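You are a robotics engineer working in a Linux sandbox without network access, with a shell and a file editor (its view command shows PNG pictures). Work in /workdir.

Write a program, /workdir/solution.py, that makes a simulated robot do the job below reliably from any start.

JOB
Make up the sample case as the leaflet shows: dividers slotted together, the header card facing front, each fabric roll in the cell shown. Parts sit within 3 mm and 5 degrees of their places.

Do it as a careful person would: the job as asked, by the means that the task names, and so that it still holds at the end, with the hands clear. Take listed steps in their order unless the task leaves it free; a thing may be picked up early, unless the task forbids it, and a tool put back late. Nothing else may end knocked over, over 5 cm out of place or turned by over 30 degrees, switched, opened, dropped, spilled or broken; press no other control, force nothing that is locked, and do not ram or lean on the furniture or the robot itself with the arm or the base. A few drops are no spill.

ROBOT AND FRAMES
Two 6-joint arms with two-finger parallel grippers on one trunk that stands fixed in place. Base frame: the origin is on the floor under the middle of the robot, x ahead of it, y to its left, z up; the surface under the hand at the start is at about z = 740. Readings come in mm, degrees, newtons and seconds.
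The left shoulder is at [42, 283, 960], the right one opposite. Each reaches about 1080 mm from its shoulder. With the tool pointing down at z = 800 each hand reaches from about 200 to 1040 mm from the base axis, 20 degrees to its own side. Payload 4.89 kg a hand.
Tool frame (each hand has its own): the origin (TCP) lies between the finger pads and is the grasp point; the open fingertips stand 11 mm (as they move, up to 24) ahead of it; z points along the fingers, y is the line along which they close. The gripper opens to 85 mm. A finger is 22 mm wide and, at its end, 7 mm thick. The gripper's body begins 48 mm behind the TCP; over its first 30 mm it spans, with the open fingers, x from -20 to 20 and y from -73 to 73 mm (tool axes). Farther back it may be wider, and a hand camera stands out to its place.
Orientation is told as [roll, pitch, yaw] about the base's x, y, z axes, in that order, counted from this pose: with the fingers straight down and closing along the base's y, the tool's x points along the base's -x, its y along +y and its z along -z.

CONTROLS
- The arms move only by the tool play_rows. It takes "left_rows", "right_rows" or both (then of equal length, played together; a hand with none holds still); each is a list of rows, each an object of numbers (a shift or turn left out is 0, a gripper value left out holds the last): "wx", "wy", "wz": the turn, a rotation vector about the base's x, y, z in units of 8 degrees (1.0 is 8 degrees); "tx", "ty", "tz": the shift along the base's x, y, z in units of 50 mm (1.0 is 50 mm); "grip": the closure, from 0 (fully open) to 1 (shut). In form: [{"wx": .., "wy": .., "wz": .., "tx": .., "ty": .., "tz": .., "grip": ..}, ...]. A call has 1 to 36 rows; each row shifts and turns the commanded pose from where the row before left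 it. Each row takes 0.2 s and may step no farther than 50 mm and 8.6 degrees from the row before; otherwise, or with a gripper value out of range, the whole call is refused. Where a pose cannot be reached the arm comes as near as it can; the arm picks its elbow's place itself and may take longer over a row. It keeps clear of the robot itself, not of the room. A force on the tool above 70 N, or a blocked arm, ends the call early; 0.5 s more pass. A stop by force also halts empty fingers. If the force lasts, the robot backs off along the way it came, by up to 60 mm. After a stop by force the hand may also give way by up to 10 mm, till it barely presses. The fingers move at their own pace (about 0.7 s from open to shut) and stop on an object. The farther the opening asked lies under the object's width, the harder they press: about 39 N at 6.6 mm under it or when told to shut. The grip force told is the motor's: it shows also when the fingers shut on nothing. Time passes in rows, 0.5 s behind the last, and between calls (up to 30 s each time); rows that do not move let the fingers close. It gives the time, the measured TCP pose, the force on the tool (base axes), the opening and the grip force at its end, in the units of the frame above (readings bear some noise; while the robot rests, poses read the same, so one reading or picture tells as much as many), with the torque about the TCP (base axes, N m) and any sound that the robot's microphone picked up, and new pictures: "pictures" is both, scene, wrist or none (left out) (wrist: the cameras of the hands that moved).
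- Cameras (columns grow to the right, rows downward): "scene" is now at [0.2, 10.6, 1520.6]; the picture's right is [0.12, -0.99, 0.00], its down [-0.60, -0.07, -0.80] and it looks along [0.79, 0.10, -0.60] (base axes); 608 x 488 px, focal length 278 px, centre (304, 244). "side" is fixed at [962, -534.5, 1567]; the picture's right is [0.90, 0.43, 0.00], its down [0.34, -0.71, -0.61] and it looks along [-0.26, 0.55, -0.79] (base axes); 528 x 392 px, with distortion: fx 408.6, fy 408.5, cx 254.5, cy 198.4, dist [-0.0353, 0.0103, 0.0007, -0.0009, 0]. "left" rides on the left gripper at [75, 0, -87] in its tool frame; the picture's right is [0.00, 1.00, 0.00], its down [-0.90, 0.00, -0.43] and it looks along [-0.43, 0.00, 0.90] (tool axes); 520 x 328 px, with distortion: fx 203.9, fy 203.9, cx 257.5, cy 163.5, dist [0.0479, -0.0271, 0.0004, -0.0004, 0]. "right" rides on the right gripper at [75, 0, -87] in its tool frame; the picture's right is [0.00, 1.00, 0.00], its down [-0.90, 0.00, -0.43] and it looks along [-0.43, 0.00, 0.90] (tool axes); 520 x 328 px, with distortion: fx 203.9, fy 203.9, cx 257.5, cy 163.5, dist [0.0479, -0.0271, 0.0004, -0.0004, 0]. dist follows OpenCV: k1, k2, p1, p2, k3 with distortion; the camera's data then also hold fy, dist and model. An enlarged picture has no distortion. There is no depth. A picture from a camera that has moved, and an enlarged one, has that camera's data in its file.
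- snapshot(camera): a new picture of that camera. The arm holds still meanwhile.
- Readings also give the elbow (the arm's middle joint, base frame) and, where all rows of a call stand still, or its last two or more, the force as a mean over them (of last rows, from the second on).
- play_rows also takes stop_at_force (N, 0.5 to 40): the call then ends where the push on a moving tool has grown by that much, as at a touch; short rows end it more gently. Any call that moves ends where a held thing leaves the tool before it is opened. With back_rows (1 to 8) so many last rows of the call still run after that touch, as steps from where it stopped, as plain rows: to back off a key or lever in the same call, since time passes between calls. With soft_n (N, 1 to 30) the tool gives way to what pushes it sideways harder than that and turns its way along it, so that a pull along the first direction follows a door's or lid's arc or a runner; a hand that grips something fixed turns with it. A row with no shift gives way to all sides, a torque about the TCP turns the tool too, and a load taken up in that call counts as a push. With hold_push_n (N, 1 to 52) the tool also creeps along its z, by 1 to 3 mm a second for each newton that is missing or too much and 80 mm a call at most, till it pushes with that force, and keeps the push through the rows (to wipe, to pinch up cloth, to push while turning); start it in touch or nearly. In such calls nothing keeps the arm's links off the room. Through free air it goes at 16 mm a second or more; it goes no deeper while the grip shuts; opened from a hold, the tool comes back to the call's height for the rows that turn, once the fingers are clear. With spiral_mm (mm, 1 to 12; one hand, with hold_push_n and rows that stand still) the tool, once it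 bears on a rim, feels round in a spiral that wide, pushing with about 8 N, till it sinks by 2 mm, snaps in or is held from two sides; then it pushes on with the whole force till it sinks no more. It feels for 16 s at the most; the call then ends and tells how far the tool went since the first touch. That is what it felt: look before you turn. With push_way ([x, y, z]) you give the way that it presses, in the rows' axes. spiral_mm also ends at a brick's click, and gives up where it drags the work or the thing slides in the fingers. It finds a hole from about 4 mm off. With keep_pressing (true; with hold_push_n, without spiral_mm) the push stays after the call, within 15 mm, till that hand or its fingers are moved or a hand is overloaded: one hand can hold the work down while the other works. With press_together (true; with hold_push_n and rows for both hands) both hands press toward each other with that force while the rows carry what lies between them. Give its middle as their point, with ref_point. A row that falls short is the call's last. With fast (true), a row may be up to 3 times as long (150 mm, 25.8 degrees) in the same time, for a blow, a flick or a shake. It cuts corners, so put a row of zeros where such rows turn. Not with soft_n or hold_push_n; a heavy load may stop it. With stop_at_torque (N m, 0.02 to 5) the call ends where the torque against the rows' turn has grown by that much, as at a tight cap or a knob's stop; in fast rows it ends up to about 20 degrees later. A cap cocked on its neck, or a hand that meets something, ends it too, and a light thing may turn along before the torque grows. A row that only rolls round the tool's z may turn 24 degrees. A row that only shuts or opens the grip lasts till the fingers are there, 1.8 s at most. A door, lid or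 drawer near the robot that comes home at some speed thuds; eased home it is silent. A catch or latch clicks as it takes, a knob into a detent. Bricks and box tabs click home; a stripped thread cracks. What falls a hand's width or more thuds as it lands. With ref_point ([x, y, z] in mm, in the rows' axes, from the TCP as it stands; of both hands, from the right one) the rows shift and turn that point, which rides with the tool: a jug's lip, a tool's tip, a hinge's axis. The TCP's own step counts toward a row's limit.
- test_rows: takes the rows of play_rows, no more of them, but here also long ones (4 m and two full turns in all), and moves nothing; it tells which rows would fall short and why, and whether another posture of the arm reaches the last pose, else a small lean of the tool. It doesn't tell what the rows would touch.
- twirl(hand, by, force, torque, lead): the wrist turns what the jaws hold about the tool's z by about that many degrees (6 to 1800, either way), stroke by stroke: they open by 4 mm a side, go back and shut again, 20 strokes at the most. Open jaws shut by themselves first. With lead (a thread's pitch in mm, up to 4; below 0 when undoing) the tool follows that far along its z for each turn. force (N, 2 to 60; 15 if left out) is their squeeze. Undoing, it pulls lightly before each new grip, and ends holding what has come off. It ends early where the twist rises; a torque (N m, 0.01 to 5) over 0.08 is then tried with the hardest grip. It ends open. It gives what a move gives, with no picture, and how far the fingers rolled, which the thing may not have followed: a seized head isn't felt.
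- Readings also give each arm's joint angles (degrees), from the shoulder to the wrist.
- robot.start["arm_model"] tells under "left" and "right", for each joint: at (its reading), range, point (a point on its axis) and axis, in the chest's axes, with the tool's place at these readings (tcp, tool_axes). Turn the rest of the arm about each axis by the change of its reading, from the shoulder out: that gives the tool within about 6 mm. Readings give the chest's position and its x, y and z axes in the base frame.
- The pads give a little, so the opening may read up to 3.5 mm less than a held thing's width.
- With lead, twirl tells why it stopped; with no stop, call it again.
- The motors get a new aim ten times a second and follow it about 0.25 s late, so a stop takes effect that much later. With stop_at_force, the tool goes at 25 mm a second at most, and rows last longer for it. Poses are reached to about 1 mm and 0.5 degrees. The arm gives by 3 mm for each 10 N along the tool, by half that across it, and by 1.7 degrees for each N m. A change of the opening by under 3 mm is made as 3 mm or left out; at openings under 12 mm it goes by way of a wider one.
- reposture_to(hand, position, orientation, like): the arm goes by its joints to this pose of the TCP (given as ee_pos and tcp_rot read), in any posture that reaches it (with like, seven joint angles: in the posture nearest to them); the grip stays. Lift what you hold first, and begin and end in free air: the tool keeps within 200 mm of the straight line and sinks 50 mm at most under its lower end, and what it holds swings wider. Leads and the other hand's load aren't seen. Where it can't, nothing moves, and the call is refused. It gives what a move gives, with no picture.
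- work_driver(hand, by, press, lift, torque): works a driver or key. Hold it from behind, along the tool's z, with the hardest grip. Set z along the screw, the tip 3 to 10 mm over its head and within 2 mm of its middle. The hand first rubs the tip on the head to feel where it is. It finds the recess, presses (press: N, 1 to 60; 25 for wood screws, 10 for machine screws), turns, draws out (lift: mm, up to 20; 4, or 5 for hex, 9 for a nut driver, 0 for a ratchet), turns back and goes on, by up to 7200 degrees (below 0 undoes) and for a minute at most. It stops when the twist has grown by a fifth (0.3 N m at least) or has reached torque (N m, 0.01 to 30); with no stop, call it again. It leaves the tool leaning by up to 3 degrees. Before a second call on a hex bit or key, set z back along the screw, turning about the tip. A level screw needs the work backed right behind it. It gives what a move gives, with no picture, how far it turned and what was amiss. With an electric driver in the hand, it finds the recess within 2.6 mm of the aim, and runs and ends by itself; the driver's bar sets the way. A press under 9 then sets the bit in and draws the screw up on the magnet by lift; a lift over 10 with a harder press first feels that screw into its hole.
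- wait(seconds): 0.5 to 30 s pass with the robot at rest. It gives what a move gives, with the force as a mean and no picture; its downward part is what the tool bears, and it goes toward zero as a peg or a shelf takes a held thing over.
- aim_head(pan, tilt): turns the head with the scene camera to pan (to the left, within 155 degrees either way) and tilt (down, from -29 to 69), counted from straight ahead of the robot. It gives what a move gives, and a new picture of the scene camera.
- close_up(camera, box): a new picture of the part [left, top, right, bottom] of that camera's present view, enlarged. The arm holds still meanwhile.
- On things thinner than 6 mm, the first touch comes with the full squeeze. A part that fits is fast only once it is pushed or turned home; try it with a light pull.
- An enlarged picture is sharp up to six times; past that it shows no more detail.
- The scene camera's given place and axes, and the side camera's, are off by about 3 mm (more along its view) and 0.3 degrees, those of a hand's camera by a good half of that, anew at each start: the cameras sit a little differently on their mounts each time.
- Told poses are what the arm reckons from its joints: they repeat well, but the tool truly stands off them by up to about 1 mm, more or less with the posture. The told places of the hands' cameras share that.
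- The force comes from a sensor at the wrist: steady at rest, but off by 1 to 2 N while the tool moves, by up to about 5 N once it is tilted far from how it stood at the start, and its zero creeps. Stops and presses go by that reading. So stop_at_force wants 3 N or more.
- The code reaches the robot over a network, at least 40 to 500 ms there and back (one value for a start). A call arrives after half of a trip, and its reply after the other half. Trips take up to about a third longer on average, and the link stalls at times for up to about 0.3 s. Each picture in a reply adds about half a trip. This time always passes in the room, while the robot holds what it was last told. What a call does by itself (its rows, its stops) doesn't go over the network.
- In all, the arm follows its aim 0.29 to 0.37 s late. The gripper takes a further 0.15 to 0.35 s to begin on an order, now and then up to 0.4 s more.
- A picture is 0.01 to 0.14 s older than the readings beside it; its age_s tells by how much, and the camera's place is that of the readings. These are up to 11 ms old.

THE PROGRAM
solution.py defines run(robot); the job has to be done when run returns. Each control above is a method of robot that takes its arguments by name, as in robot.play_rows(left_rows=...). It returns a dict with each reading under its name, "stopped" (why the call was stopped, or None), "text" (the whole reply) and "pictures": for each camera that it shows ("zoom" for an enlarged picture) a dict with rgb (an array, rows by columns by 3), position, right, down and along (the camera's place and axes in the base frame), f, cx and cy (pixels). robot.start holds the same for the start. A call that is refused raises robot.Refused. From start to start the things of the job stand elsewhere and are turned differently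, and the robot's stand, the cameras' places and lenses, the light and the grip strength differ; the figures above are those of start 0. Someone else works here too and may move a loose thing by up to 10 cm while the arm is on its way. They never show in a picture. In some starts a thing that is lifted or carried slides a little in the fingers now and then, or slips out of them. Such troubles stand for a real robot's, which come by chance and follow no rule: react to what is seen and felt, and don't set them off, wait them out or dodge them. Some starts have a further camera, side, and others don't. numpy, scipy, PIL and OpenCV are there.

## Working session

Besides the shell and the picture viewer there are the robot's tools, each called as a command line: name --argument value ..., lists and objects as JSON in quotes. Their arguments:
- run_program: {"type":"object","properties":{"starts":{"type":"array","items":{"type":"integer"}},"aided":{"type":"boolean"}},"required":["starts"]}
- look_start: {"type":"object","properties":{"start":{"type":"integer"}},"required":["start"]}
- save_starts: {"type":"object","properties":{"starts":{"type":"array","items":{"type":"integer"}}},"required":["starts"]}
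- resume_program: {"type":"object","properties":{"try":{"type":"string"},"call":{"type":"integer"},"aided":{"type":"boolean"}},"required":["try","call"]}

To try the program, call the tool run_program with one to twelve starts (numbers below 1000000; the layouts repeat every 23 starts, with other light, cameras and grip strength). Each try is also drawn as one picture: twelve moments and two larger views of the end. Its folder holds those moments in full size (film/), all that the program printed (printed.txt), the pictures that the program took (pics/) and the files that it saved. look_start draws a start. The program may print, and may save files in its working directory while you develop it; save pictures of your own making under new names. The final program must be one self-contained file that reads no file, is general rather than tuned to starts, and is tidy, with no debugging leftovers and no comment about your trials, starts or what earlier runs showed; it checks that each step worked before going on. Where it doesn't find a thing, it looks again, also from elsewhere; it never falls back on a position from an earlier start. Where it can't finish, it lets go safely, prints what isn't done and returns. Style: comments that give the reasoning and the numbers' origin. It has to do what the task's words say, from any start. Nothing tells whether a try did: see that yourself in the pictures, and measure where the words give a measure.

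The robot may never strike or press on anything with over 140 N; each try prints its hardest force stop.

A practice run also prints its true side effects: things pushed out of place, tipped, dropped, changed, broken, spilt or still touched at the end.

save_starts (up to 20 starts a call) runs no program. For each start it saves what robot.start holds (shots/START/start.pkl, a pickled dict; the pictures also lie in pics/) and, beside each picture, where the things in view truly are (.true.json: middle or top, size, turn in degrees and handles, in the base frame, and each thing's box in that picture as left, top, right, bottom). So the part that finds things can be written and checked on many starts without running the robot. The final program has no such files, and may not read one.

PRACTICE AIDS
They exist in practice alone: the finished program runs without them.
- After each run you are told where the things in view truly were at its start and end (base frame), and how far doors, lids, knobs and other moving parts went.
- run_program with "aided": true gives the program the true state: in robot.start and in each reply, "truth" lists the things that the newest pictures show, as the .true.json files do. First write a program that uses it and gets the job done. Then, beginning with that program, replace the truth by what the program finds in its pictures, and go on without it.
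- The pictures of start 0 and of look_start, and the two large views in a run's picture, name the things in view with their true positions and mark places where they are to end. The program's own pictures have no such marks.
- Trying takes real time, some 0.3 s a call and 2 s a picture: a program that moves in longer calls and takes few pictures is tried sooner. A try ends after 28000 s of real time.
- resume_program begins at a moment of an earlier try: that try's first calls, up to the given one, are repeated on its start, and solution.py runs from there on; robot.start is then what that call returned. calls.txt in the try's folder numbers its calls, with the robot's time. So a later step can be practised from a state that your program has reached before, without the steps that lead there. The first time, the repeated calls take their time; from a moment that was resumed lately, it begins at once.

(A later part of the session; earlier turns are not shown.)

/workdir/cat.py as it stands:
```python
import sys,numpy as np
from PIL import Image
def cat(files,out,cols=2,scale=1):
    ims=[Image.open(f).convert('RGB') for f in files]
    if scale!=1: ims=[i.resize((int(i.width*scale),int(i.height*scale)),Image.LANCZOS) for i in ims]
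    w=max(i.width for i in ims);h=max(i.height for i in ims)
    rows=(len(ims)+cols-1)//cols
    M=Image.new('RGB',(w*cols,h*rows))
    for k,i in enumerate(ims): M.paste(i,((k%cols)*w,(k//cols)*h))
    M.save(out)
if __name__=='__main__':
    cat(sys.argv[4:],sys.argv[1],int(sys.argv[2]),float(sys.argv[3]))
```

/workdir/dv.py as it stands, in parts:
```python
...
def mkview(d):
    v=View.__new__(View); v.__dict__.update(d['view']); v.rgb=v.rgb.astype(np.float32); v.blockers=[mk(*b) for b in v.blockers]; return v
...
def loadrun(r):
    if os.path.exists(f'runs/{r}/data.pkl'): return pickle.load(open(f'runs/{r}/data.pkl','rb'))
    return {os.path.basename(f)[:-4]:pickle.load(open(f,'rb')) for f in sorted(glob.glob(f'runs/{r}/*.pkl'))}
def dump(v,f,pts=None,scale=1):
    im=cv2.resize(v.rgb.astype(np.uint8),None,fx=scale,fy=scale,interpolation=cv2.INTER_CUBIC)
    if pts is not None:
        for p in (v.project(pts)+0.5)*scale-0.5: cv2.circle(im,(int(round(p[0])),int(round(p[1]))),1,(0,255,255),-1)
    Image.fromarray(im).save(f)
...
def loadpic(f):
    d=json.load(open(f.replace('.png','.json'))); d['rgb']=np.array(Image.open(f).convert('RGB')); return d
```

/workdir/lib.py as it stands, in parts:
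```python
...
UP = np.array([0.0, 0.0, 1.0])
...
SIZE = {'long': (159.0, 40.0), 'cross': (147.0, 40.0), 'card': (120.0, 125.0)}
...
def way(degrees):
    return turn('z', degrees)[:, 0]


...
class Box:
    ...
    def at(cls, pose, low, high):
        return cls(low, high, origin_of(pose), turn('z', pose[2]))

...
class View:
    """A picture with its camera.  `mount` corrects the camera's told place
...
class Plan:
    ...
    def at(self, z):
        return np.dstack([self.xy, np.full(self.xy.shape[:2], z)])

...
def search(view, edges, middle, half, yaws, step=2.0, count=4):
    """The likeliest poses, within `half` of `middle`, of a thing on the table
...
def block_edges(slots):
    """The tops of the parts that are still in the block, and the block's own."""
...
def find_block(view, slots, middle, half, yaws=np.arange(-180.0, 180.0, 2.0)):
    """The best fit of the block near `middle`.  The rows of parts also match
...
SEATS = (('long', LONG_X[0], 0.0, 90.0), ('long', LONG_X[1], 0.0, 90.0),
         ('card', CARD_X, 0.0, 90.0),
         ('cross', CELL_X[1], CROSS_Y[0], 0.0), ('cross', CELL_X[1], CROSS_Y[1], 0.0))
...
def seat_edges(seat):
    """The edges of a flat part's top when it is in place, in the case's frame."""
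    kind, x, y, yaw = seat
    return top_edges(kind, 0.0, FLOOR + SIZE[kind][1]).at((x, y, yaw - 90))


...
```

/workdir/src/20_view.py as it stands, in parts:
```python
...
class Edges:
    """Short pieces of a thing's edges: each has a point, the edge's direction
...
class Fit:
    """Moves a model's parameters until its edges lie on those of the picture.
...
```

```bash
cd /workdir; cat src/50_arm.py src/60_plan.py; cat x_dbg.py x_check.py dv.py
```

```text
# ---------------------------------------------------------------- the arms

# From robot.start['arm_model']: the first joints' axes, upper arm plus forearm,
# how far the wrist stands beside them, and the last two links.
SHOULDER = {'left': np.array([60.0, 420.0, 960.0]), 'right': np.array([60.0, -420.0, 960.0])}
ARM_LENGTH, WRIST_ASIDE, WRIST_LINK, TOOL_LENGTH = 817.0, 134.0, 100.0, 242.0
WRIST_RANGE = 165.0                # the last joint turns 175 degrees either way
# Here neither arm stands between the head and the table.
PARKED = {'left': (430.0, 480.0, 1060.0), 'right': (430.0, -520.0, 1060.0)}


def tool_pose(position, yaw, lean=0.0):
    """A hand's pose is x, y, z, roll, pitch, yaw as the robot tells them.  With
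    a lean the fingers point forward along `yaw`, and still close level."""
    return np.array([*position, 0.0, -lean, yaw])


def tool_axes(pose):
    return turn('z', pose[5]) @ turn('y', pose[4]) @ turn('x', pose[3]) @ np.diag([-1.0, 1.0, -1.0])


def shifted(pose, shift):
    return pose + np.append(shift, np.zeros(3))


def pitched(pose, point, degrees):
    """The pose, turned about the level line through `point` along which the fingers close."""
    spin = turn('z', pose[5]) @ turn('y', degrees) @ turn('z', -pose[5])
    return np.append(point + spin @ (pose[:3] - point), pose[3:] + (0.0, degrees, 0.0))


def arm_plane(side, wrist):
    """The heading (in radians) of the upright plane in which an arm bends."""
    aside = np.arcsin(WRIST_ASIDE / np.maximum(np.hypot(wrist[..., 0], wrist[..., 1]), WRIST_ASIDE))
    return np.arctan2(wrist[..., 1], wrist[..., 0]) + (aside if side == 'left' else -aside)


def slack(side, positions, pointing=-UP):
    """How much of the arm's length is to spare with the TCP at these places."""
    wrist = positions - TOOL_LENGTH * pointing - SHOULDER[side]
    plane = arm_plane(side, wrist)
    normal = np.stack([-np.sin(plane), np.cos(plane), 0 * plane], -1)
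    end = wrist - WRIST_LINK * unit(np.cross(pointing, normal))
    return ARM_LENGTH - np.sqrt((end ** 2).sum(-1) - (end * normal).sum(-1) ** 2)


def reaches(side, pose, spare=5.0):
    pointing = tool_axes(pose)[:, 2]
    plane = np.degrees(arm_plane(side, pose[:3] - TOOL_LENGTH * pointing - SHOULDER[side]))
    return slack(side, pose[:3], pointing) >= spare and abs(pose[5] - plane) <= WRIST_RANGE


def drawn_in(side, pose, spare=3.0):
    """The pose, drawn toward the shoulder as far as is needed to reach it."""
    for _ in range(3):
        missing = max(spare - slack(side, pose[:3], tool_axes(pose)[:, 2]), 0.0)
        pose = shifted(pose, missing * unit((SHOULDER[side] - pose[:3]) * (1, 1, 0)))
    return pose


def between(a, b, step, degrees=8.0):
    """Evenly spaced poses after a, up to b."""
    n = int(max(np.linalg.norm((b - a)[:3]) / step, np.linalg.norm((b - a)[3:]) / degrees)) + 1
    return [a + (b - a) * k / n for k in range(1, n + 1)]


@functools.lru_cache(None)
def hand_skin(gap, step):
    points = np.vstack([box.skin(step) for box in hand_boxes(gap)])
    return points[points[:, 2] > -135]             # the rest stays above everything


def clearance(pose, points, things):
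    """The least distance from points that ride with the tool to these things."""
    points = points @ tool_axes(pose).T + pose[:3]
    points = points[points[:, 2] < points[:, 2].min() + 170]
    return min([points[:, 2].min() - TABLE] + [thing.distance(points).min() for thing in things])


def zoom(robot, camera, whole, point, radius):
    """An enlarged picture round a point; `whole` is the camera's present view."""
    size = np.array([whole.width, whole.height], float)
    ring = whole.project(point + radius * np.vstack([whole.axes[:2], -whole.axes[:2]]))
    half = size * np.clip((np.ptp(ring, axis=0) / size).max() / 2, 1 / 12, 0.5)
    low = np.clip((ring.min(0) + ring.max(0)) / 2 - half, 0, size - 2 * half)
    return robot.close_up(camera=camera, box=[float(v) for v in (*low, *(low + 2 * half))])['pictures']['zoom']


class Arm:
    def __init__(self, robot, side):
        self.robot, self.side = robot, side
        self.read(robot.start)
        self.aim = self.pose.copy()                # the commanded pose, which the rows start from
        self.mount = np.zeros(6)
        self.calibrated = False
        self.held = 0.0                            # the width of what the fingers hold
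        self.load = np.zeros((0, 3))               # and its outline, in the tool's frame
        self.lens = robot.start['pictures'][side]
        self.mat = View(self.lens).mat_colour()
        self.camera = {k: (np.array(self.lens[k]) - (self.pose[:3] if k == 'position' else 0)) @ tool_axes(self.pose)
                       for k in ('position', 'right', 'down', 'along')}

    def read(self, reply):
        def reading(name):
            return np.array(reply[f'{self.side}_{name}'], float)

        self.t, self.text = reply['t'], reply['text']
        self.pose = np.append(reading('ee_pos'), reading('tcp_rot'))
        joints = reading('joint angles')
        # The first and the last joint tell which full turn the yaw is in.
        rough = (joints[6] - joints[0]) * (1 if self.side == 'left' else -1)
        self.pose[5] = rough + wrap(self.pose[5] - rough)
        self.gap, self.force, self.torque = float(reading('finger_gap')), reading('ft_force'), reading('wrist_torque')

    def play(self, poses, gap=None, **options):
        """One row for each pose.  Gives why the robot stopped early, if it did."""
        for first in range(0, len(poses), 36):
            rows = []
            for pose in poses[first:first + 36]:
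                spin = Rotation.from_matrix(tool_axes(pose) @ tool_axes(self.aim).T).as_rotvec(degrees=True)
                row = dict(zip(('tx', 'ty', 'tz', 'wx', 'wy', 'wz'), [*(pose - self.aim)[:3] / 50, *spin / 8]))
                if gap is not None:
                    row['grip'] = 1 - gap / 85
                rows.append({k: float(v) for k, v in row.items()})
                self.aim = pose
            reply = self.robot.play_rows(**{f'{self.side}_rows': rows}, **options)
            self.read(reply)
            if reply['stopped']:
                self.aim = self.pose.copy()
            if gap is None and self.held and (self.gap < self.held / 2 or 'left the tool' in (reply['stopped'] or '')):
                self.held = 0.0
                say('DROP', self.side, self.pose, 'from', self.taken, reply['t'] - self.taken_at, reply['stopped'], reply.get('sound'))
                raise Trouble(f'the {self.side} hand lost what it held')
            if reply['stopped']:
                return reply['stopped']
        if np.linalg.norm((self.aim - self.pose)[:3]) > 4:         # the joints may still be catching up
            self.read(self.robot.wait(seconds=0.5))
        self.short = np.linalg.norm((self.aim - self.pose)[:3])
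        # The joints stick, so the tool may rest this far from its aim, but no farther.
        play = np.array([1.0, 1.0, 1.0, 0.6, 0.6, 0.6])
        self.aim = self.pose + np.clip(self.aim - self.pose, -play, play)
        return None

    def move(self, *goals, step=40.0, gap=None):
        """Through free air, by way of these poses."""
        corners = [self.aim] + list(goals)
        poses = [drawn_in(self.side, p) for a, b in zip(corners, corners[1:]) for p in between(a, b, step)]
        stopped = self.play(poses, gap)
        if stopped or self.short > 8:
            say('SHORT', self.side, self.pose, poses[-1], self.text[-500:])
            raise Trouble(f'the {self.side} hand did not get there: {stopped or "it fell short"}')

    def settle(self, goal):
        """The joints stick within a millimetre of their aim, so aim past the goal
        by what is still missing."""
        for _ in range(4):
            miss = goal - self.pose
            if np.abs(miss[:2]).max() < 0.35 and np.abs(miss[3:]).max() < 0.3:
                break
            self.move(self.aim + miss * (1, 1, 0, 1, 1, 1))

    def feel_to(self, goal, force=5.0, step=4.0):
        """Slowly to `goal`, ending at a touch.  Gives how far above it the tool then is."""
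        self.play(between(self.aim, goal, step), stop_at_force=force)
        return float(self.pose[2] - goal[2])

    def feel(self, shift, force=5.0, step=4.0):
        return self.feel_to(shifted(self.aim, shift), force, step)

    def open(self, gap):
        self.held = 0.0
        self.play([self.aim], gap)

    def close(self, thing, width, opening):
        """Takes hold of a thing this wide, or else opens again."""
        self.play([self.aim], 0.0)
        if abs(self.gap - width) > 1.5 + 0.05 * width:
            gap = self.gap
            self.open(opening)
            raise Trouble(f'the {self.side} fingers closed to {gap:.0f} mm, not {width:.0f}')
        self.held, self.load = width, (thing.skin(10.0) - self.pose[:3]) @ tool_axes(self.pose)
        self.taken, self.taken_at = self.pose[:3], self.t

    def predicted_view(self):
        axes = tool_axes(self.pose)
        return View({**self.lens, **{k: axes @ v + (self.pose[:3] if k == 'position' else 0)
                                     for k, v in self.camera.items()}})

    def look(self, point=None, radius=None, blockers=()):
        """The hand camera's picture: enlarged round a point, or else whole."""
        if point is None:
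            picture = self.robot.snapshot(camera=self.side)['pictures'][self.side]
        else:
            picture = zoom(self.robot, self.side, self.predicted_view(), point, radius)
        return View(picture, self.mount, self.outline() + list(blockers), self.mat)

    def outline(self):
        """What of the hand can be in its own camera's way."""
        return hand_boxes(self.gap, self.pose[:3], tool_axes(self.pose))[:-2]


# ---------------------------------------------------------------- planning

# Where the flat parts go in the case: kind, x, y, and the hand's yaw against the
# case's.  The hand's camera then looks along the part, from the right or the front.
SEATS = (('long', LONG_X[0], 0.0, 90.0), ('long', LONG_X[1], 0.0, 90.0),
         ('card', CARD_X, 0.0, 90.0),
         ('cross', CELL_X[1], CROSS_Y[0], 0.0), ('cross', CELL_X[1], CROSS_Y[1], 0.0))
# The slot that each is taken from.  The card leaves the block before the cross
# dividers, as it stands where the gripper has to be for them.
TAKEN_FROM = (0, 1, 4, 3, 2)
PART_DEPTH = 16.0                  # of the fingertips under a flat part's top
CARD_TILT = -25.0                  # a lean toward the left shoulder adds 50 mm of reach

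# The cells, numbered like DISCS, are filled away from the card and from the left.
# A hand that leans in from the front right then has no roll under it.
CELLS = np.array([(x, y, 0.0) for x in CELL_X for y in CELL_Y])
FILL_ORDER = (0, 1, 3, 2, 4, 6, 5, 7, 8)
ROLL_DEPTH = 15.0                  # of the fingertips under a roll's top
LEANS = (28.0, 34.0, 14.0, 0.0)    # more would bring the camera down onto other rolls
# A fallen roll takes other leans too.  Held crosswise it can only be laid down again.
CROSSWISE = 90.0
ALL_LEANS = LEANS + (45.0, -14.0, -28.0, -45.0)
PICK_GAP, RELEASE_GAP = 52.0, 46.0
# There is room for the fingers in the corners of a cell.
CELL_YAWS = (40.0, 45.0, 50.0, -40.0, -45.0, -50.0, 135.0, -135.0)

# The middles of the front and side walls, and the hand's yaw to pinch each.
WALLS = ((-79.5, 0.0, 90.0), (CELL_X[1], 80.5, 0.0), (CELL_X[1], -80.5, 0.0))
WALL_GAP = 30.0


def tip_pose(tip, yaw, lean, gap):
    """The hand's pose that has the fingertips at `tip`."""
    pose = tool_pose(tip, yaw, lean)
    return shifted(pose, -fingertip(gap) * tool_axes(pose)[:, 2])


def part_grip(kind, top, yaw):
    """The hand's pose on a flat part whose top's middle is `top`.  A cross divider is
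    taken 6 mm past its middle: its near end then lies beyond the camera, like a
    long one's, and shows as a sharp edge."""
    past = 6.0 * way(yaw) if kind == 'cross' else 0.0
    return tip_pose(top + past - PART_DEPTH * UP, yaw, CARD_TILT if kind == 'card' else 0.0, THICK)


def seat_edges(seat):
    """The edges of a flat part's top when it is in place, in the case's frame."""
    kind, x, y, yaw = seat
    return top_edges(kind, 0.0, FLOOR + SIZE[kind][1]).at((x, y, yaw - 90))


def seat_box(case, seat):
    kind, x, y, yaw = seat
    length, height = SIZE[kind]
    return Box((-length / 2, -THICK / 2, FLOOR), (length / 2, THICK / 2, FLOOR + height),
               placed(case, (x, y, 0.0)), turn('z', case[2] + yaw))


def roll_grip(top, yaw, lean):
    """The hand's pose on a standing roll whose top's middle is `top`."""
    if lean == CROSSWISE:
        return tip_pose(top - ROLL_H / 2 * UP + 7.0 * way(yaw), yaw, lean, 2 * ROLL_R)
    return tip_pose(top - ROLL_DEPTH * UP - 1.5 * way(yaw), yaw, lean, 2 * ROLL_R)


def roomiest(side, poses, gap, things, enough=8.0):
    """Of these poses, the one in reach with most room round the hand on its way
    down, and that room.  The first with `enough` room will do."""
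    best = (-99.0, None)
    for pose in poses:
        if reaches(side, shifted(pose, 40 * UP), 4.0):
            near = [thing for thing in things if thing.distance(pose[:3]) < 190]
            room = min(clearance(shifted(pose, up * UP), hand_skin(gap, 4.0), near) for up in (0, 40))
            if room > best[0] + 0.5:
                best = (room, pose)
            if room >= enough:
                break
    return best


def free_grips(side, roll, lean):
    """Grips on a roll with which the hand leans so once the roll is upright.  One
    that stands can be taken from all sides, best from the shoulder's.  One that has
    fallen is taken across its width with the fingers closing level."""
    outward, top = heading(roll.middle - SHOULDER[side]), roll.middle + ROLL_H / 2 * UP
    if not roll.tilt:
        return [roll_grip(top, outward + 10.0 * k, lean) for k in sorted(range(-12, 13), key=abs)]
    grips = [pitched(roll_grip(top, outward + wrap(heading(sign * end.axis) - outward), lean), end.middle, sign * end.tilt)
             for end in (roll, Roll(roll.middle, -roll.axis)) for sign in (1, -1)]
    # At a greater lean the wrist would come down among the things on the table.
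    return [grip for grip in grips if abs(grip[4]) <= 52]


def block_pull(block, slots):
    """How far the block has to come along its own x to bring these parts in reach."""
    for pull in np.arange(0.0, 250.0, 5.0):
        if all(reaches('left', part_grip(RACKED[slot][0], placed(block, racked_top(slot) + (-pull, 0.0, 35.0)),
                                         block[2] + 90), 8.0) for slot in slots):
            return pull
    raise Trouble('the block is out of reach')


def case_slack(xy, yaw):
    """The least slack of either arm in the work on a case that stands so: it is
    least above the parts and the cells at the back."""
    poses = [('left', part_grip(kind, np.array([x, y, LIP + SIZE[kind][1] + 10]), turned))
             for kind, x, y, turned in SEATS]
    poses += [('right', roll_grip(cell + (FLOOR + 2 * ROLL_H + 10) * UP, 40.0, LEANS[0])) for cell in CELLS[:3]]
    ground = np.concatenate([xy, 0 * xy[..., :1]], -1)
    return np.min([slack(side, ground + placed((0, 0, yaw), pose[:3]), turn('z', yaw) @ tool_axes(pose)[:, 2])
                   for side, pose in poses], 0)


def rectangle_distance(points, low, high):
    middle, half = (np.array(high) + low) / 2, (np.array(high) - low) / 2
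    d = np.abs(points - middle) - half
    return np.hypot(*np.maximum(d, 0).T).T + np.minimum(d.max(-1), 0)


def outline(pose, low, high):
    """Points, 12 mm apart, along the sides of a rectangle in a thing's plan."""
    corners = np.array([low, (low[0], high[1]), high, (high[0], low[1]), low], float)
    sides = [np.linspace(a, b, int(np.linalg.norm(b - a) / 12) + 1, endpoint=False)
             for a, b in zip(corners, corners[1:])]
    return np.vstack(sides) @ turn('z', pose[2])[:2, :2].T + pose[:2]


def wall_grip(case, wall, lean):
    return tip_pose(placed(case, (*wall[:2], RIM - PART_DEPTH)), case[2] + wall[2], lean, CASE_Y - INNER_Y)


def drag_room(xy, yaw, marks, wall=(0.0, 0.0)):
    """How far each of `marks` (points in the plan) is from a case at xy and yaw,
    or from the finger that stands outside this wall of it."""
    local = (marks - xy[..., None, :]) @ turn('z', yaw)[:2, :2]
    return np.minimum(rectangle_distance(local, (-CASE_X, -CASE_Y), (CASE_X, CASE_Y)),
                      np.linalg.norm(local - 1.2 * np.array(wall[:2]), axis=-1) - 12)


def case_routes(case, fixed, rolls, edge, side, lean):
    """Ways for an arm to drag the case to where it faces the robot within both arms'
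    reach, the cheapest first, each as (wall, poses of the case).  It has to keep off
    the points `fixed` and behind the table's front edge; rolls are only costly
    to run into, as they can be set aside.  The search runs over a lattice of
    poses, 8 mm by 8 mm by 6 degrees (which moves a wall's middle by 8 mm too),
    and a step costs more the closer it comes to something."""
    ticks, never = 8.0 * np.arange(-25, 26), 1e6
    xy = np.stack(np.meshgrid(case[0] + ticks, case[1] + ticks, indexing='ij'), -1)
    span = 36 if abs(wrap(case[2])) > 45 else 10
    yaws = wrap(case[2]) + 6.0 * np.arange(-span, span + 1)
    start, routes = (span, 25, 25), []
    askew = np.abs(wrap(yaws) - 5)[:, None, None]
    ready = np.array([case_slack(xy, yaw) >= 12 for yaw in yaws]) & (askew <= 25)
    inside = np.array([xy[..., 0] - np.abs(way(yaw)[:2]) @ (CASE_X, CASE_Y) - edge + 10 for yaw in yaws])
    lengths = np.linalg.norm(np.indices((3, 3, 3)) - 1, axis=0)
    for wall in WALLS:
        grips = [wall_grip((0.0, 0.0, yaw), wall, lean) for yaw in yaws]
        spare = np.array([slack(side, np.dstack([xy, 0 * xy[..., 0]]) + grip[:3], tool_axes(grip)[:, 2])
                          for grip in grips])
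        if spare[start] < 8:
            continue
        free = np.minimum(inside, [drag_room(xy, yaw, fixed, wall).min(-1) for yaw in yaws])
        room = np.minimum(free, [drag_room(xy, yaw, rolls, wall).min(-1, initial=99) - ROLL_R for yaw in yaws])
        toll = np.where((free >= min(free[start], 6)) & (spare >= 3), (np.clip(22 - room, 0, 22) / 6) ** 2, never)
        cost, before = np.full(toll.shape, never), None
        cost[start] = 0.0
        while before is None or (cost < before - 0.01).any():
            before = cost
            cost = np.minimum(cost, ndimage.grey_erosion(cost, structure=-lengths, mode='nearest') + toll)
        # Of the goals, those are better that stand square and have room all round.
        total = np.where(ready & (free > 10), cost + 0.3 * np.clip(35 - room, 0, 35) + 0.1 * askew, never)
        for goal in np.argwhere((total == ndimage.minimum_filter(total, 5)) & (total < never)):
            cells = [goal]
            while cost[tuple(cells[-1])] > 0:
                around = np.clip(cells[-1] + np.argwhere(lengths > 0) - 1, 0, np.array(cost.shape) - 1)
                around = around[cost[tuple(around.T)] < cost[tuple(cells[-1])]]
                cells.append(around[np.argmin(cost[tuple(around.T)] + np.linalg.norm(around - cells[-1], axis=1))])
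            routes.append((total[tuple(goal)], wall, np.array([(*xy[i, j], yaws[k]) for k, i, j in cells[::-1]])))
    return [route[1:] for route in sorted(routes, key=lambda route: route[0])]


import pickle
np.set_printoptions(suppress=True, linewidth=200, precision=2)
LOG = []
def say(*a):
    line = ' '.join(str(np.round(x, 2) if isinstance(x, (float, np.floating)) else x) for x in a)
    LOG.append(line)
    with open('log.txt', 'a') as f: f.write(line + '\n')
DATA = {}
def keep(name, view, arm, **more):
    while name in DATA: name += "'"
    DATA[name] = dict(view=view.__dict__ | dict(blockers=[(type(b).__name__, b.__dict__) for b in view.blockers], rgb=view.rgb.astype(np.uint8)), pose=arm.pose.copy(), gap=arm.gap, mount=arm.mount, **more)
    pickle.dump(DATA[name], open(name + '.pkl', 'wb'))
def summary(job):
    for l in LOG:
        if any(k in l for k in ('TROU', 'DROP', 'BLOCKED', 'PRESSED', 'OFF', 'ASIDE', 'INSPECT', 'SABOT')): print(l[:170].replace('\n', ' '))

class Counting:
    def __init__(self, robot, n=0): self.r, self.n, self.start, self.Refused = robot, n, robot.start, robot.Refused
    def __getattr__(self, name):
        f = getattr(self.r, name)
        def call(**k):
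            self.n += 1
            return f(**k)
        return call
def plain(o):
    if isinstance(o, (Box, Roll)): return ('@' + type(o).__name__, o.__dict__)
    if isinstance(o, View): return ('@View', {k: plain(v) for k, v in o.__dict__.items()})
    if isinstance(o, Arm): return ('@Arm', {k: plain(v) for k, v in o.__dict__.items() if k != 'robot'})
    if isinstance(o, dict): return {k: plain(v) for k, v in o.items()}
    if isinstance(o, list): return [plain(v) for v in o]
    return o
def unplain(o, robot):
    if isinstance(o, tuple) and len(o) == 2 and isinstance(o[0], str) and o[0][0] == '@':
        c = globals()[o[0][1:]]; x = c.__new__(c); x.__dict__.update(unplain(o[1], robot))
        if c is Arm: x.robot = robot
        return x
    if isinstance(o, dict): return {k: unplain(v, robot) for k, v in o.items()}
    if isinstance(o, list): return [unplain(v, robot) for v in o]
    return o
def saving(name):
    f = getattr(Job, name)
    def g(self):
        say('CALL', self.robot.n, name)
        if name == 'survey' or len(self.fitted) < 5:
            pickle.dump(plain({k: v for k, v in self.__dict__.items() if k != 'robot'}), open(f'state{self.robot.n}.sav', 'wb'))
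        return f(self)
    setattr(Job, name, g)
saving('step'); saving('survey')
_run = run
def run(robot): _run(Counting(robot))
def resumed(robot, name, n):
    robot = Counting(robot, n)
    job = Job.__new__(Job); job.__dict__.update(unplain(pickle.load(open(f'/workdir/runs/{name}/state{n}.sav', 'rb')), robot)); job.robot = robot
    return job

_summary = summary
def summary(job):
    _summary(job)
    r = job.robot.snapshot(camera='scene')
    if 'truth' not in r: return
    T = r['truth']; T = T['things'] if isinstance(T, dict) else T
    c = next(t for t in T if t['name'] == 'sample case'); pose = (*c['centre'][:2], c['yaw'] + 90)
    ids, worst = [], {}
    for t in T:
        p = within(pose, t['centre'])
        if t['name'] == 'fabric roll':
            d = np.linalg.norm(CELLS + 782 * UP - p, axis=1); ids.append(int(d.argmin())); e = d.min(); say('TRUE', int(d.argmin()), (p - CELLS[d.argmin()])[:2])
        elif t['name'] in ('long divider', 'cross divider', 'header card'):
            e = min(np.linalg.norm(np.array([s[1], s[2], FLOOR + SIZE[s[0]][1] / 2]) - p) for s in SEATS)
        else: continue
        worst[t['name'][:5]] = max(worst.get(t['name'][:5], (0, 0)), (round(float(e), 1), t['tilt']))
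    print('CHECK', ''.join(map(str, ids)), worst)
    say('CHECK', ''.join(map(str, ids)), worst)
from lib import *
import pickle,glob,os
from PIL import Image
np.set_printoptions(suppress=True,linewidth=200,precision=2)
def mkview(d):
    v=View.__new__(View); v.__dict__.update(d['view']); v.rgb=v.rgb.astype(np.float32); v.blockers=[mk(*b) for b in v.blockers]; return v
def mk(n,d):
    c=dict(Box=Box,Roll=Roll)[n]; o=c.__new__(c); o.__dict__.update(d); return o
def loadrun(r):
    if os.path.exists(f'runs/{r}/data.pkl'): return pickle.load(open(f'runs/{r}/data.pkl','rb'))
    return {os.path.basename(f)[:-4]:pickle.load(open(f,'rb')) for f in sorted(glob.glob(f'runs/{r}/*.pkl'))}
def dump(v,f,pts=None,scale=1):
    im=cv2.resize(v.rgb.astype(np.uint8),None,fx=scale,fy=scale,interpolation=cv2.INTER_CUBIC)
    if pts is not None:
        for p in (v.project(pts)+0.5)*scale-0.5: cv2.circle(im,(int(round(p[0])),int(round(p[1]))),1,(0,255,255),-1)
    Image.fromarray(im).save(f)
import json
def loadpic(f):
    d=json.load(open(f.replace('.png','.json'))); d['rgb']=np.array(Image.open(f).convert('RGB')); return d
```

```bash
cd /workdir; ls runs/024_start88 runs/024_start88/pics | head -80; grep -h "^block" runs/024_*/log.txt | awk '{print}' | head -80
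```

```text
runs/024_start88:
calls.txt
film
film.png
final.pkl
held1.pkl
held2.pkl
held3.pkl
held4.pkl
log.txt
pick0.pkl
pick1.pkl
pick2.pkl
pick3.pkl
pick4.pkl
pick5.pkl
pick6.pkl
pick7.pkl
pick8.pkl
pics
printed.txt
rack0.pkl
rack1.pkl
rack2.pkl
rack3.pkl
rack4'.pkl
rack4.pkl
rheld0.pkl
rheld1.pkl
rheld2.pkl
rheld3.pkl
rheld4.pkl
rheld5.pkl
rheld6.pkl
rheld7.pkl
rheld8.pkl
seated1.pkl
seated2.pkl
seated3'.pkl
seated3.pkl
seated4.pkl
seated5.pkl
solution.py
state1.sav
state103.sav
state18.sav
state26.sav
state33.sav
state54.sav
state58.sav
state62.sav
state7.sav
state86.sav
state9.sav

runs/024_start88/pics:
000_left.json
000_left.png
000_right.json
000_right.png
000_scene.json
000_scene.png
000_side.json
000_side.png
001_scene.json
001_scene.png
005_zoom.json
005_zoom.png
006_zoom.json
006_zoom.png
007_zoom.json
007_zoom.png
009_zoom.json
009_zoom.png
012_zoom.json
012_zoom.png
015_zoom.json
015_zoom.png
023_zoom.json
023_zoom.png
block [830.47 350.72 -21.25] 0.89 0.92
block [837.43 354.74 -21.37] [ 1.81  2.33 -0.12] 0.91 1.0
block [837.11 354.63 -21.32] [-0.32 -0.11  0.05] 0.97 1.0
block [836.12 354.63 -21.34] [-0.99  0.   -0.01] 1.0 1.0
block [836.52 354.77 -21.4 ] [ 0.4   0.14 -0.07] 0.96 1.0
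block [836.68 354.89 -21.38] [0.16 0.12 0.02] 0.96 1.0
block [840.99 205.34  14.32] 0.88 1.0
block [850.46 201.55  14.41] [1.21 1.71 0.09] 0.85 1.0
block [848.99 201.72  14.34] 0.93 1.0
block [850.18 201.72  14.39] [ 1.18 -0.    0.04] 0.76 1.0
block [849.24 201.99  14.26] 0.75 1.0
block [851.54 201.81  14.17] [ 2.31 -0.18 -0.09] 0.71 0.95
block [850.72 201.87  14.4 ] [-0.82  0.06  0.23] 0.78 1.0
block [849.51 201.56  14.43] [-1.21 -0.32  0.03] 0.77 0.98
block [849.97 201.29  14.36] [ 0.46 -0.27 -0.08] 0.85 1.0
block [850.07 201.35  14.35] [ 0.1   0.06 -0.01] 0.78 1.0
block [868.5  163.04 -12.66] 0.9 0.92
block [869.93 169.47 -12.8 ] [ 0.24 -1.54 -0.15] 0.89 1.0
block [841.08 176.13 -12.38] [0.4  0.01 0.43] 0.92 1.0
block [840.87 177.06 -12.41] [-0.21  0.93 -0.04] 0.73 1.0
block [840.67 176.32 -12.51] [-0.2  -0.74 -0.1 ] 0.84 1.0
block [841.08 176.13 -12.45] [ 0.41 -0.19  0.06] 0.86 1.0
block [819.28 208.49 -14.98] 0.89 0.94
block [825.5  202.51 -15.17] [ 1.8  -0.38 -0.19] 0.7 1.0
block [824.78 202.65 -15.11] [-0.71  0.14  0.06] 0.96 1.0
block [823.41 203.11 -14.99] [-1.37  0.47  0.12] 0.99 1.0
block [823.76 202.92 -15.01] [ 0.35 -0.19 -0.02] 0.85 1.0
block [822.   203.41 -14.8 ] [-1.76  0.49  0.21] 0.84 1.0
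block [890.71 266.18  -7.07] 0.96 0.93
block [887.78 265.4   -7.39] [ 1.98 -1.16 -0.32] 0.72 1.0
block [864.21 268.4   -7.5 ] [ 1.22 -0.22 -0.1 ] 0.76 1.0
block [863.43 268.7   -7.46] [-0.78  0.3   0.04] 0.67 0.88
block [863.58 268.3   -7.56] [ 0.15 -0.4  -0.1 ] 0.8 1.0
block [863.42 268.2   -7.47] [-0.16 -0.1   0.08] 0.61 1.0
block [801.82 321.01   2.53] 0.88 1.0
block [797.55 316.16   2.77] [-0.77 -1.04  0.24] 0.74 1.0
block [797.67 313.65   2.93] [ 0.12 -2.52  0.16] 0.71 1.0
block [797.24 315.97   3.08] [-0.42  2.33  0.15] 0.78 0.9
block [797.13 315.84   2.9 ] [-0.12 -0.13 -0.17] 0.85 1.0
block [797.37 316.02   2.99] [0.25 0.18 0.09] 0.76 1.0
block [743.3  389.87  27.09] 0.98 0.97
block [747.75 391.2   26.95] [-0.01 -0.47 -0.14] 0.97 1.0
block [747.35 391.5   27.08] [-0.4   0.31  0.13] 0.96 1.0
block [746.65 391.33  26.98] [-0.69 -0.17 -0.1 ] 1.0 1.0
block [746.73 390.86  26.95] [ 0.07 -0.47 -0.04] 0.97 1.0
block [747.09 391.44  26.94] [ 0.37  0.58 -0.  ] 0.95 1.0
block [863.31 185.58  12.65] 0.88 0.76
block [861.08 181.29  13.06] [-0.85 -2.16  0.4 ] 0.71 0.98
block [860.62 180.63  13.12] [-0.46 -0.66  0.07] 0.8 0.92
block [860.29 180.69  12.82] [-0.33  0.05 -0.3 ] 0.7 1.0
block [859.39 180.56  12.98] [-0.9  -0.13  0.16] 0.74 1.0
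block [859.26 180.37  12.97] [-0.14 -0.19 -0.01] 0.84 1.0
block [875.29 335.61  -6.69] 0.9 0.89
block [875.27 332.77  -7.16] [-0.31 -0.44 -0.46] 0.78 1.0
block [860.47 334.35  -7.07] [ 0.09 -0.28  0.09] 0.7 1.0
block [860.17 335.04  -7.09] [-0.3   0.69 -0.02] 0.77 1.0
block [860.06 334.21  -7.25] [-0.11 -0.83 -0.16] 0.89 1.0
block [860.37 334.23  -7.25] [ 0.3   0.02 -0.  ] 0.76 1.0
block [704.43 280.31  -6.45] 0.66 0.81
block [702.67 275.63  -6.56] [ 2.41 -2.24 -0.11] 0.67 0.6
block [702.22 275.49  -6.44] [-0.45 -0.14  0.11] 0.77 0.8
block [700.42 276.18  -6.49] [-1.79  0.69 -0.05] 0.6 0.78
block [739.49 272.63  -6.63] 0.91 1.0
block [740.46 271.41  -6.74] [ 0.97 -1.22 -0.1 ] 0.91 1.0
block [740.49 271.29  -6.68] [ 0.03 -0.12  0.05] 0.94 1.0
block [740.57 271.16  -6.77] [ 0.08 -0.13 -0.09] 0.94 1.0
block [753.9  279.42 -14.36] 0.94 0.82
block [759.88 277.39 -14.6 ] [ 2.5  -1.19 -0.24] 0.79 1.0
block [760.65 277.21 -14.54] [ 0.77 -0.17  0.06] 0.78 1.0
block [761.58 277.94 -14.59] [ 0.93  0.73 -0.05] 0.83 0.88
block [761.6  277.05 -14.63] [ 0.02 -0.89 -0.04] 0.88 1.0
block [761.99 276.77 -14.58] [ 0.39 -0.28  0.05] 0.74 1.0
block [782.05 346.45 -20.88] 0.96 1.0
block [786.8  353.44 -20.84] [-1.65  0.67  0.04] 0.95 0.98
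block [787.96 353.74 -20.87] 0.97 1.0
block [787.   352.88 -20.83] [-0.96 -0.86  0.04] 0.88 0.88
block [787.45 352.78 -20.82] [ 0.45 -0.1   0.01] 0.96 1.0
block [787.27 352.78 -20.86] [-0.18  0.01 -0.04] 0.78 1.0
block [787.74 352.63 -20.92] [ 0.47 -0.15 -0.06] 0.88 1.0
block [788.92 353.37 -20.95] 0.95 1.0
```

```bash
cd /workdir; cat runs/024_start88/calls.txt | head -12; cat > t_b88.py <<'E'
from dv import *
import lib
lib.say=lambda *a:None
v=View(loadpic('runs/024_start88/pics/006_zoom.png'))
edges=block_edges(range(5))
for pose in search(v, edges, np.array([800.,270.]), 230, np.arange(-70.0, 71.0, 2.0), step=1.5, count=6):
    print(pose)
f=find_block(v,list(range(5)),np.array([800.,270.]), 230, np.arange(-70.0, 71.0, 2.0))
print(f.value,f.support,f.agree)
dump(v,'v/a.png',edges.at(f.value).points,2)
for g in ([744,279,-6.5],):
    f=find_block(v,list(range(5)),np.array(g), 6, np.arange(-10.0, 0, 2.0))
    print(f.value,f.support,f.agree,f.good.sum())
E
python3 t_b88.py
```

```text
1 1.2 s aim_head
2 4.0 s play_rows
3 7.0 s play_rows
4 7.2 s close_up
5 9.9 s close_up
6 12.7 s close_up
7 13.0 s close_up
8 18.4 s play_rows
9 18.5 s close_up
10 27.9 s play_rows
11 28.1 s close_up
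12 29.3 s play_rows
[743.8 272.3  -6. ]
[742.3 257.3  -6. ]
[704.8 281.3  -6. ]
[748.3 311.3  -6. ]
[740.8 242.3  -6. ]
[784.3 270.8  -6. ]
[704.43 280.31  -6.45] 0.662303664921466 0.8055555555555557
[744.36 275.65  -6.45] 0.8842105263157894 0.7222222222222223 336
```

View /workdir/v/a.png

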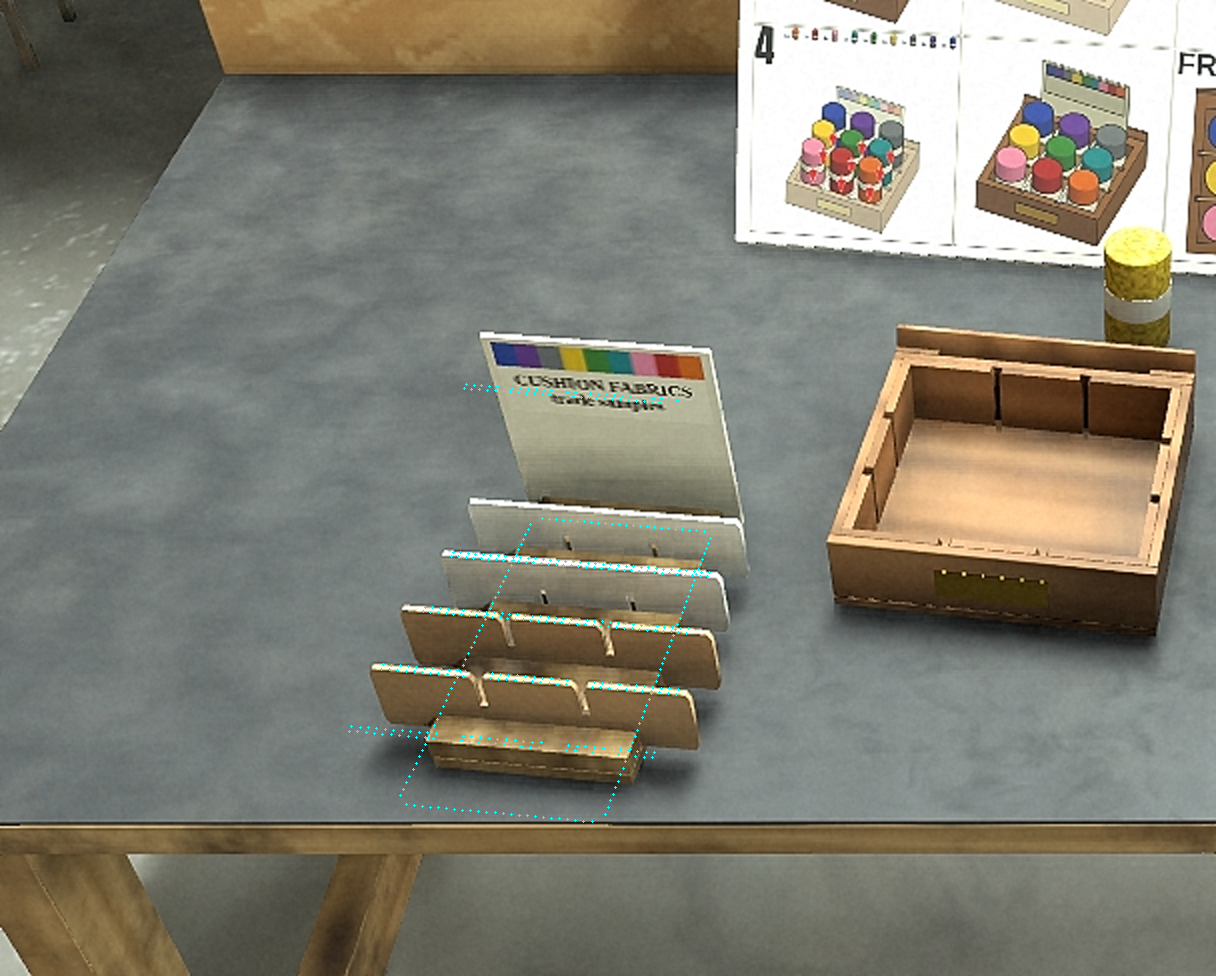

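```bash
cd /workdir; grep -h "^PRESSED" runs/0{19,2}*/log.txt; echo; for k in long cross card; do echo $k; grep -h "^seated $k" runs/02[0-4]*/log.txt | sed 's/.*\] \([01]\.[0-9]*\) \([0-9]*\) .*/\1/' | sort -n | tr '\n' ' '; echo; done; ls runs | tr '\n' ' '
```

```text
PRESSED cross [13.49 39.16] -0.94 [-0.8  1.1  7. ]
PRESSED cross [15.54 42.14] -0.9 [-0.9  1.5  6.7]
PRESSED cross [15.55 42.07] -1.13 [-0.7  1.   7.2]
PRESSED cross [13.49 39.16] 22.46 [-1.   0.7  1.5] 0.0
PRESSED cross [14.32 39.58] 22.61 [-1.   1.4  1.2] 0.0
PRESSED cross [15.13 40.71] -0.72 [-1.6  4.5  7.8] 0.0
PRESSED card [0.69 2.14] 3.56 [-0.1 -1.5  1.3] 0.0
PRESSED long [26.01 25.97] -3.37 [ 0.4 -0.1  0.5] 0.0
PRESSED card [41.49  0.58] 2.29 [ 1.2 -0.1  2.5] 0.0
PRESSED card [40.09 -0.15] 1.79 [ 1.4 -0.4 11.8] 0.0

long
0.47 0.83 1.0 1.0 1.0 1.0 1.0 1.0 1.0 1.0 1.0 1.0 1.0 1.0 1.0 1.0 1.0 1.0 1.0 1.0 1.0 1.0 1.0 1.0 1.0 1.0 1.0 1.0 1.0 1.0 1.0 1.0 1.0 1.0 1.0 1.0 1.0 1.0 1.0 1.0 1.0 1.0 1.0 1.0 1.0 1.0 1.0 1.0 1.0 1.0 1.0 1.0 1.0 1.0 1.0 1.0 1.0 1.0 1.0 
cross
0.95 0.97 1.0 1.0 1.0 1.0 1.0 1.0 1.0 1.0 1.0 1.0 1.0 1.0 1.0 1.0 1.0 1.0 1.0 1.0 1.0 1.0 1.0 1.0 1.0 1.0 1.0 1.0 1.0 1.0 1.0 1.0 1.0 1.0 1.0 1.0 1.0 1.0 1.0 1.0 1.0 1.0 1.0 1.0 1.0 1.0 1.0 1.0 1.0 1.0 1.0 1.0 1.0 
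card
0.24 0.88 0.88 0.89 0.89 0.9 0.93 0.95 0.95 0.98 1.0 1.0 1.0 1.0 1.0 1.0 1.0 1.0 1.0 1.0 1.0 1.0 1.0 1.0 1.0 1.0 1.0 1.0 1.0 1.0 
003_start0 004_start0 005_start0 006_start7 007_start23 007_start25 007_start26 007_start29 007_start31 007_start37 007_start41 007_start45 008_start26 008_start29 009_start26 009_start31 010_start46 010_start47 010_start48 010_start49 010_start50 010_start51 011_start52 011_start53 011_start54 011_start55 011_start56 011_start57 011_start58 011_start59 011_start60 011_start61 012_start53 012_start58 012_start60 013_start62 013_start63 013_start64 013_start65 013_start66 013_start67 013_start68 013_start69 014_start60 014_start64 014_start68 014_start69 015_start46 015_start47 015_start48 015_start49 015_start50 015_start51 016_start46 016_start47 016_start48 016_start49 017_start48 017_start50 017_start51 017_start52 017_start53 017_start54 018_start54 019_start54 020_start54 021_start54 022_start46 022_start47 022_start48 022_start49 022_start50 022_start51 022_start55 022_start56 022_start57 022_start58 022_start60 022_start61 023_start54 023_start70 023_start71 023_start72 023_start73 023_start74 023_start75 023_start76 023_start77 023_start78 023_start79 023_start80 024_start71 024_start73 024_start81 024_start82 024_start83 024_start84 024_start85 024_start86 024_start87 024_start88 024_start89 024_start90 
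```

```bash
cd /workdir; grep -H "^seated" runs/02[0-4]*/log.txt | awk '{s=$0; sub(/.*\] 0\.[0-9]+ [0-9]+ \[.*/,"",s)} {print}' | grep -E "\] 0\.[0-6][0-9]? [0-9]+ " ; cat runs/024_start90/log.txt | grep -v "^set\|^plan\|^see_case\|^inserted\|^held \[\|^roll" | head -90
```

```text
runs/024_start88/log.txt:seated long [26.01 25.97] 0.47 45 [0.16 0.35]
runs/024_start88/log.txt:seated card [ 0.12 -1.92] 0.24 38 [0.24 0.71]
CALL 1 survey
leaflet [985.51 178.37   8.  ] 0.91 edge 561.5 case [840.56 114.49 -10.47  -3.6 ] 0.9 1.0
block [782.05 346.45 -20.88] 0.96 1.0
spots [0.97, 0.95, 0.93, 0.92, 0.92, 0.92, 0.92, 0.87, 0.85, 0.63, 0.62, 0.59]
discs [0.02 0.03 0.04 0.15 0.04 0.02 0.1  0.09 0.11] [0.4  0.38 0.28 0.38 0.43 0.41 0.32 0.37 0.38]
CALL 7 step
first [842.81 120.23 -10.35   2.84] [2.24 5.74 0.12 6.44] 0.99
CALL 9 step
route left (-79.5, 0.0, 90.0) [842.81 120.23 -10.35] [842.81 120.23  -4.35] 2 [764.6  134.5  796.     0.     0.    79.65]
CALL 18 step
shifts [-0.05 -0.16 -0.27 -0.12  0.15  0.27  0.11 -0.01  0.19  0.06  0.01 -0.09]
mount left [ 0.82 -1.23  2.35 -0.03  0.03  0.03] [843.1  119.75  -5.     0.  ] [np.float64(1.0), np.float64(1.0), np.float64(1.0), np.float64(1.0)]
CALL 26 step
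block [786.8  353.44 -20.84] [-1.65  0.67  0.04] 0.95 0.98
DROP left [712.1 382.  819.7   0.1   0.1  69.2] from [712.2 382.  795. ] 1.3 None None
TROUBLE the left hand lost what it held
CALL 32 survey
SHORT left [711.8 381.8 829.3   0.1   0.1  69.2] [ 430.  480. 1060.    0.    0.    0.] : [0.7, -0.3, 0.4]
right_wrist_torque: [0.06, 0.11, 0.01]
right_finger_gap: 85.1
right_grip_force: 0.0
right_joint angles: [-35.6, -17.4, 0.0, 116.8, 99.3, 90.0, -35.6]
right_elbow: [-40.0, -339.9, 1365.0]
left joints allow a turn about the tool's z of: [230.0, -110.0]
chest position: [0.1, -0.0, 960.0]
chest axes: [[1.0, 0.0, 0.0], [0.0, 1.0, 0.0], [0.0, 0.0, 1.0]]
head pan, tilt: [-0.1, 41.9]
stopped in row 1 (left hand): the held thing left the tool; the commanded pose is now the measured one
TROUBLE the left hand did not get there: stopped in row 1 (left hand): the held thing left the tool; the commanded pose is now the measured one
CALL 33 survey
leaflet [991.51 184.37   8.  ] 0.91 edge 567.9 case [843.28 119.25  -5.09  -0.44] 0.93 1.0
block [787.96 353.74 -20.87] 0.97 1.0
spots [0.95, 0.94, 0.94, 0.92, 0.92, 0.91, 0.91, 0.87, 0.83, 0.67, 0.62, 0.6]
CALL 37 step
block [787.   352.88 -20.83] [-0.96 -0.86  0.04] 0.88 0.88
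held long [ 0.5  -0.54  0.  ] -0.06
low hover [-0.18  0.04 44.78] [ 0.   -0.1  -0.22]
long inserted [-0.39  0.13  0.28] [-0.3  0.1  3.1]
seated long [0.78 1.2 ] 1.0 50 [0.16 0.26]
CALL 54 step
block [787.45 352.78 -20.82] [ 0.45 -0.1   0.01] 0.96 1.0
held long [ 0.2  -0.77  0.  ] 0.01
low hover [ 0.13 -0.3  44.  ] [ 0.    0.   -0.13]
long inserted [ 0.41  0.03 -0.9 ] [-0.5  0.5  2.3]
seated long [0.04 0.73] 1.0 50 [0.16 0.26]
CALL 73 step
block [787.27 352.78 -20.86] [-0.18  0.01 -0.04] 0.78 1.0
held card [ 0.   -0.75  0.  ] 0.08
card at end [ 0.39 -1.   -0.78  0.1   0.6   0.02] [ 0.7 -3.   0.3] [-0.25  0.36 -0.07]
card upright [ 1.   -0.4  -0.8  -0.1   0.2   0.22] [ 0.4 -0.5  0.7] [-0.12  0.3  -0.02]
card inserted [ 1.48 -0.95 -0.6 ] [-0.1   0.1   0.22] [0.6 0.1 4. ] [-0.6807262606868107, -0.803204789004667]
seated card [41.49  0.58] 1.0 41 [0.1  0.17]
PRESSED card [41.49  0.58] 2.29 [ 1.2 -0.1  2.5] 0.0
seated card [40.09 -0.15] 0.89 56 [0.09 0.12]
PRESSED card [40.09 -0.15] 1.79 [ 1.4 -0.4 11.8] 0.0
seated card [1.   1.78] 0.89 56 [0.12 0.13]
CALL 107 step
block [787.74 352.63 -20.92] [ 0.47 -0.15 -0.06] 0.88 1.0
DROP left [827.9 310.  871.7   0.1  -0.4  56.6] from [826.8 343.8 795.3] 2.8 stopped in row 4 (left hand): the held thing left the tool; the commanded pose is now the measured one None
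TROUBLE the left hand lost what it held
CALL 114 survey
leaflet [994.51 184.37   8.  ] 0.71 edge 567.9 case [843.97 120.07  -4.65  -0.43] 0.79 0.91
block [788.92 353.37 -20.95] 0.95 1.0
spots [0.95, 0.94, 0.94, 0.92, 0.91, 0.91, 0.91, 0.87, 0.84, 0.66, 0.61, 0.59]
CALL 118 step
block [787.49 352.65 -20.89] [-1.43 -0.72  0.06] 0.7 1.0
held cross [0.8  0.16 0.  ] 0.01
low hover [ 0.55  0.32 44.76] [0.1 0.  0. ]
cross inserted [-0.05  0.27  2.66] [-0.3  0.2 11.4]
seated cross [0.94 0.41] 1.0 58 [0.15 0.23]
CALL 140 step
block [787.44 352.68 -20.94] [-0.05  0.03 -0.04] 0.81 1.0
held cross [0.7  0.24 0.  ] -0.05
low hover [-0.46 -0.43 45.24] [ 0.    0.   -0.14]
cross inserted [-0.47 -0.33 -0.76] [-0.6 -0.4  2.7]
seated cross [0.06 1.12] 1.0 60 [0.15 0.22]
CALL 161 step
shifts [ 0.29  0.13 -0.   -0.2  -0.06  0.24  0.08  0.18  0.11 -0.16 -0.25 -0.21]
mount right [-1.96 -0.52  3.38  0.23  0.04  0.  ] [843.17 120.06  -4.48   0.  ] [np.float64(1.0), np.float64(0.93), np.float64(0.9), np.float64(1.0)]
CALL 170 step
CALL 189 step
CALL 208 step
CALL 227 step
CALL 246 step
CALL 265 step
CALL 281 step
CALL 300 step
CALL 319 step
CALL 336 step
TRUE 0 [-1.27 -0.26]
```

```bash
cd /workdir; cat > t_s90.py <<'E'
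from dv import *
D=loadrun('024_start90')
ims=[]
for name,h in (('seated3',(41.49,0.58)),("seated3'",(40.09,-0.15))):
    d=D[name]; v=mkview(d); seat=SEATS[2]; kind,x,y,turned=seat
    edges=seat_edges(seat); share=(edges.points-(x,y,0))@way(turned)/SIZE[kind][0]+0.5
    def model(heights):
        raised = edges.points + np.outer(heights[0] + share * (heights[1] - heights[0]), UP)
        return Edges(raised, edges.along, edges.inward).at(d['case'])
    for g in [(0,0),(7,7),h]:
        f=Fit(v,model,g,(6.,6.),(3.,1.5,1.)); print(g,f.value,f.support,f.seen.sum(),f.good.sum())
    dump(v,f'v/{len(ims)}.png',np.vstack([model((0,0)).points[::3],model(h).points[::3]]),2); ims.append(f'v/{len(ims)}.png')
E
python3 t_s90.py; python3 cat.py v/a.png 1 1 v/0.png v/1.png
```

```text
(0, 0) [0.39 1.56] 0.7435897435897436 39 29
(7, 7) [0.38 1.59] 0.7435897435897436 39 29
(41.49, 0.58) [41.49  0.57] 1.0 41 41
(0, 0) [0.21 0.81] 0.5357142857142857 56 30
(7, 7) [10.3  9.5] 0.1111111111111111 54 6
(40.09, -0.15) [40.09 -0.15] 0.8928571428571429 56 50
```

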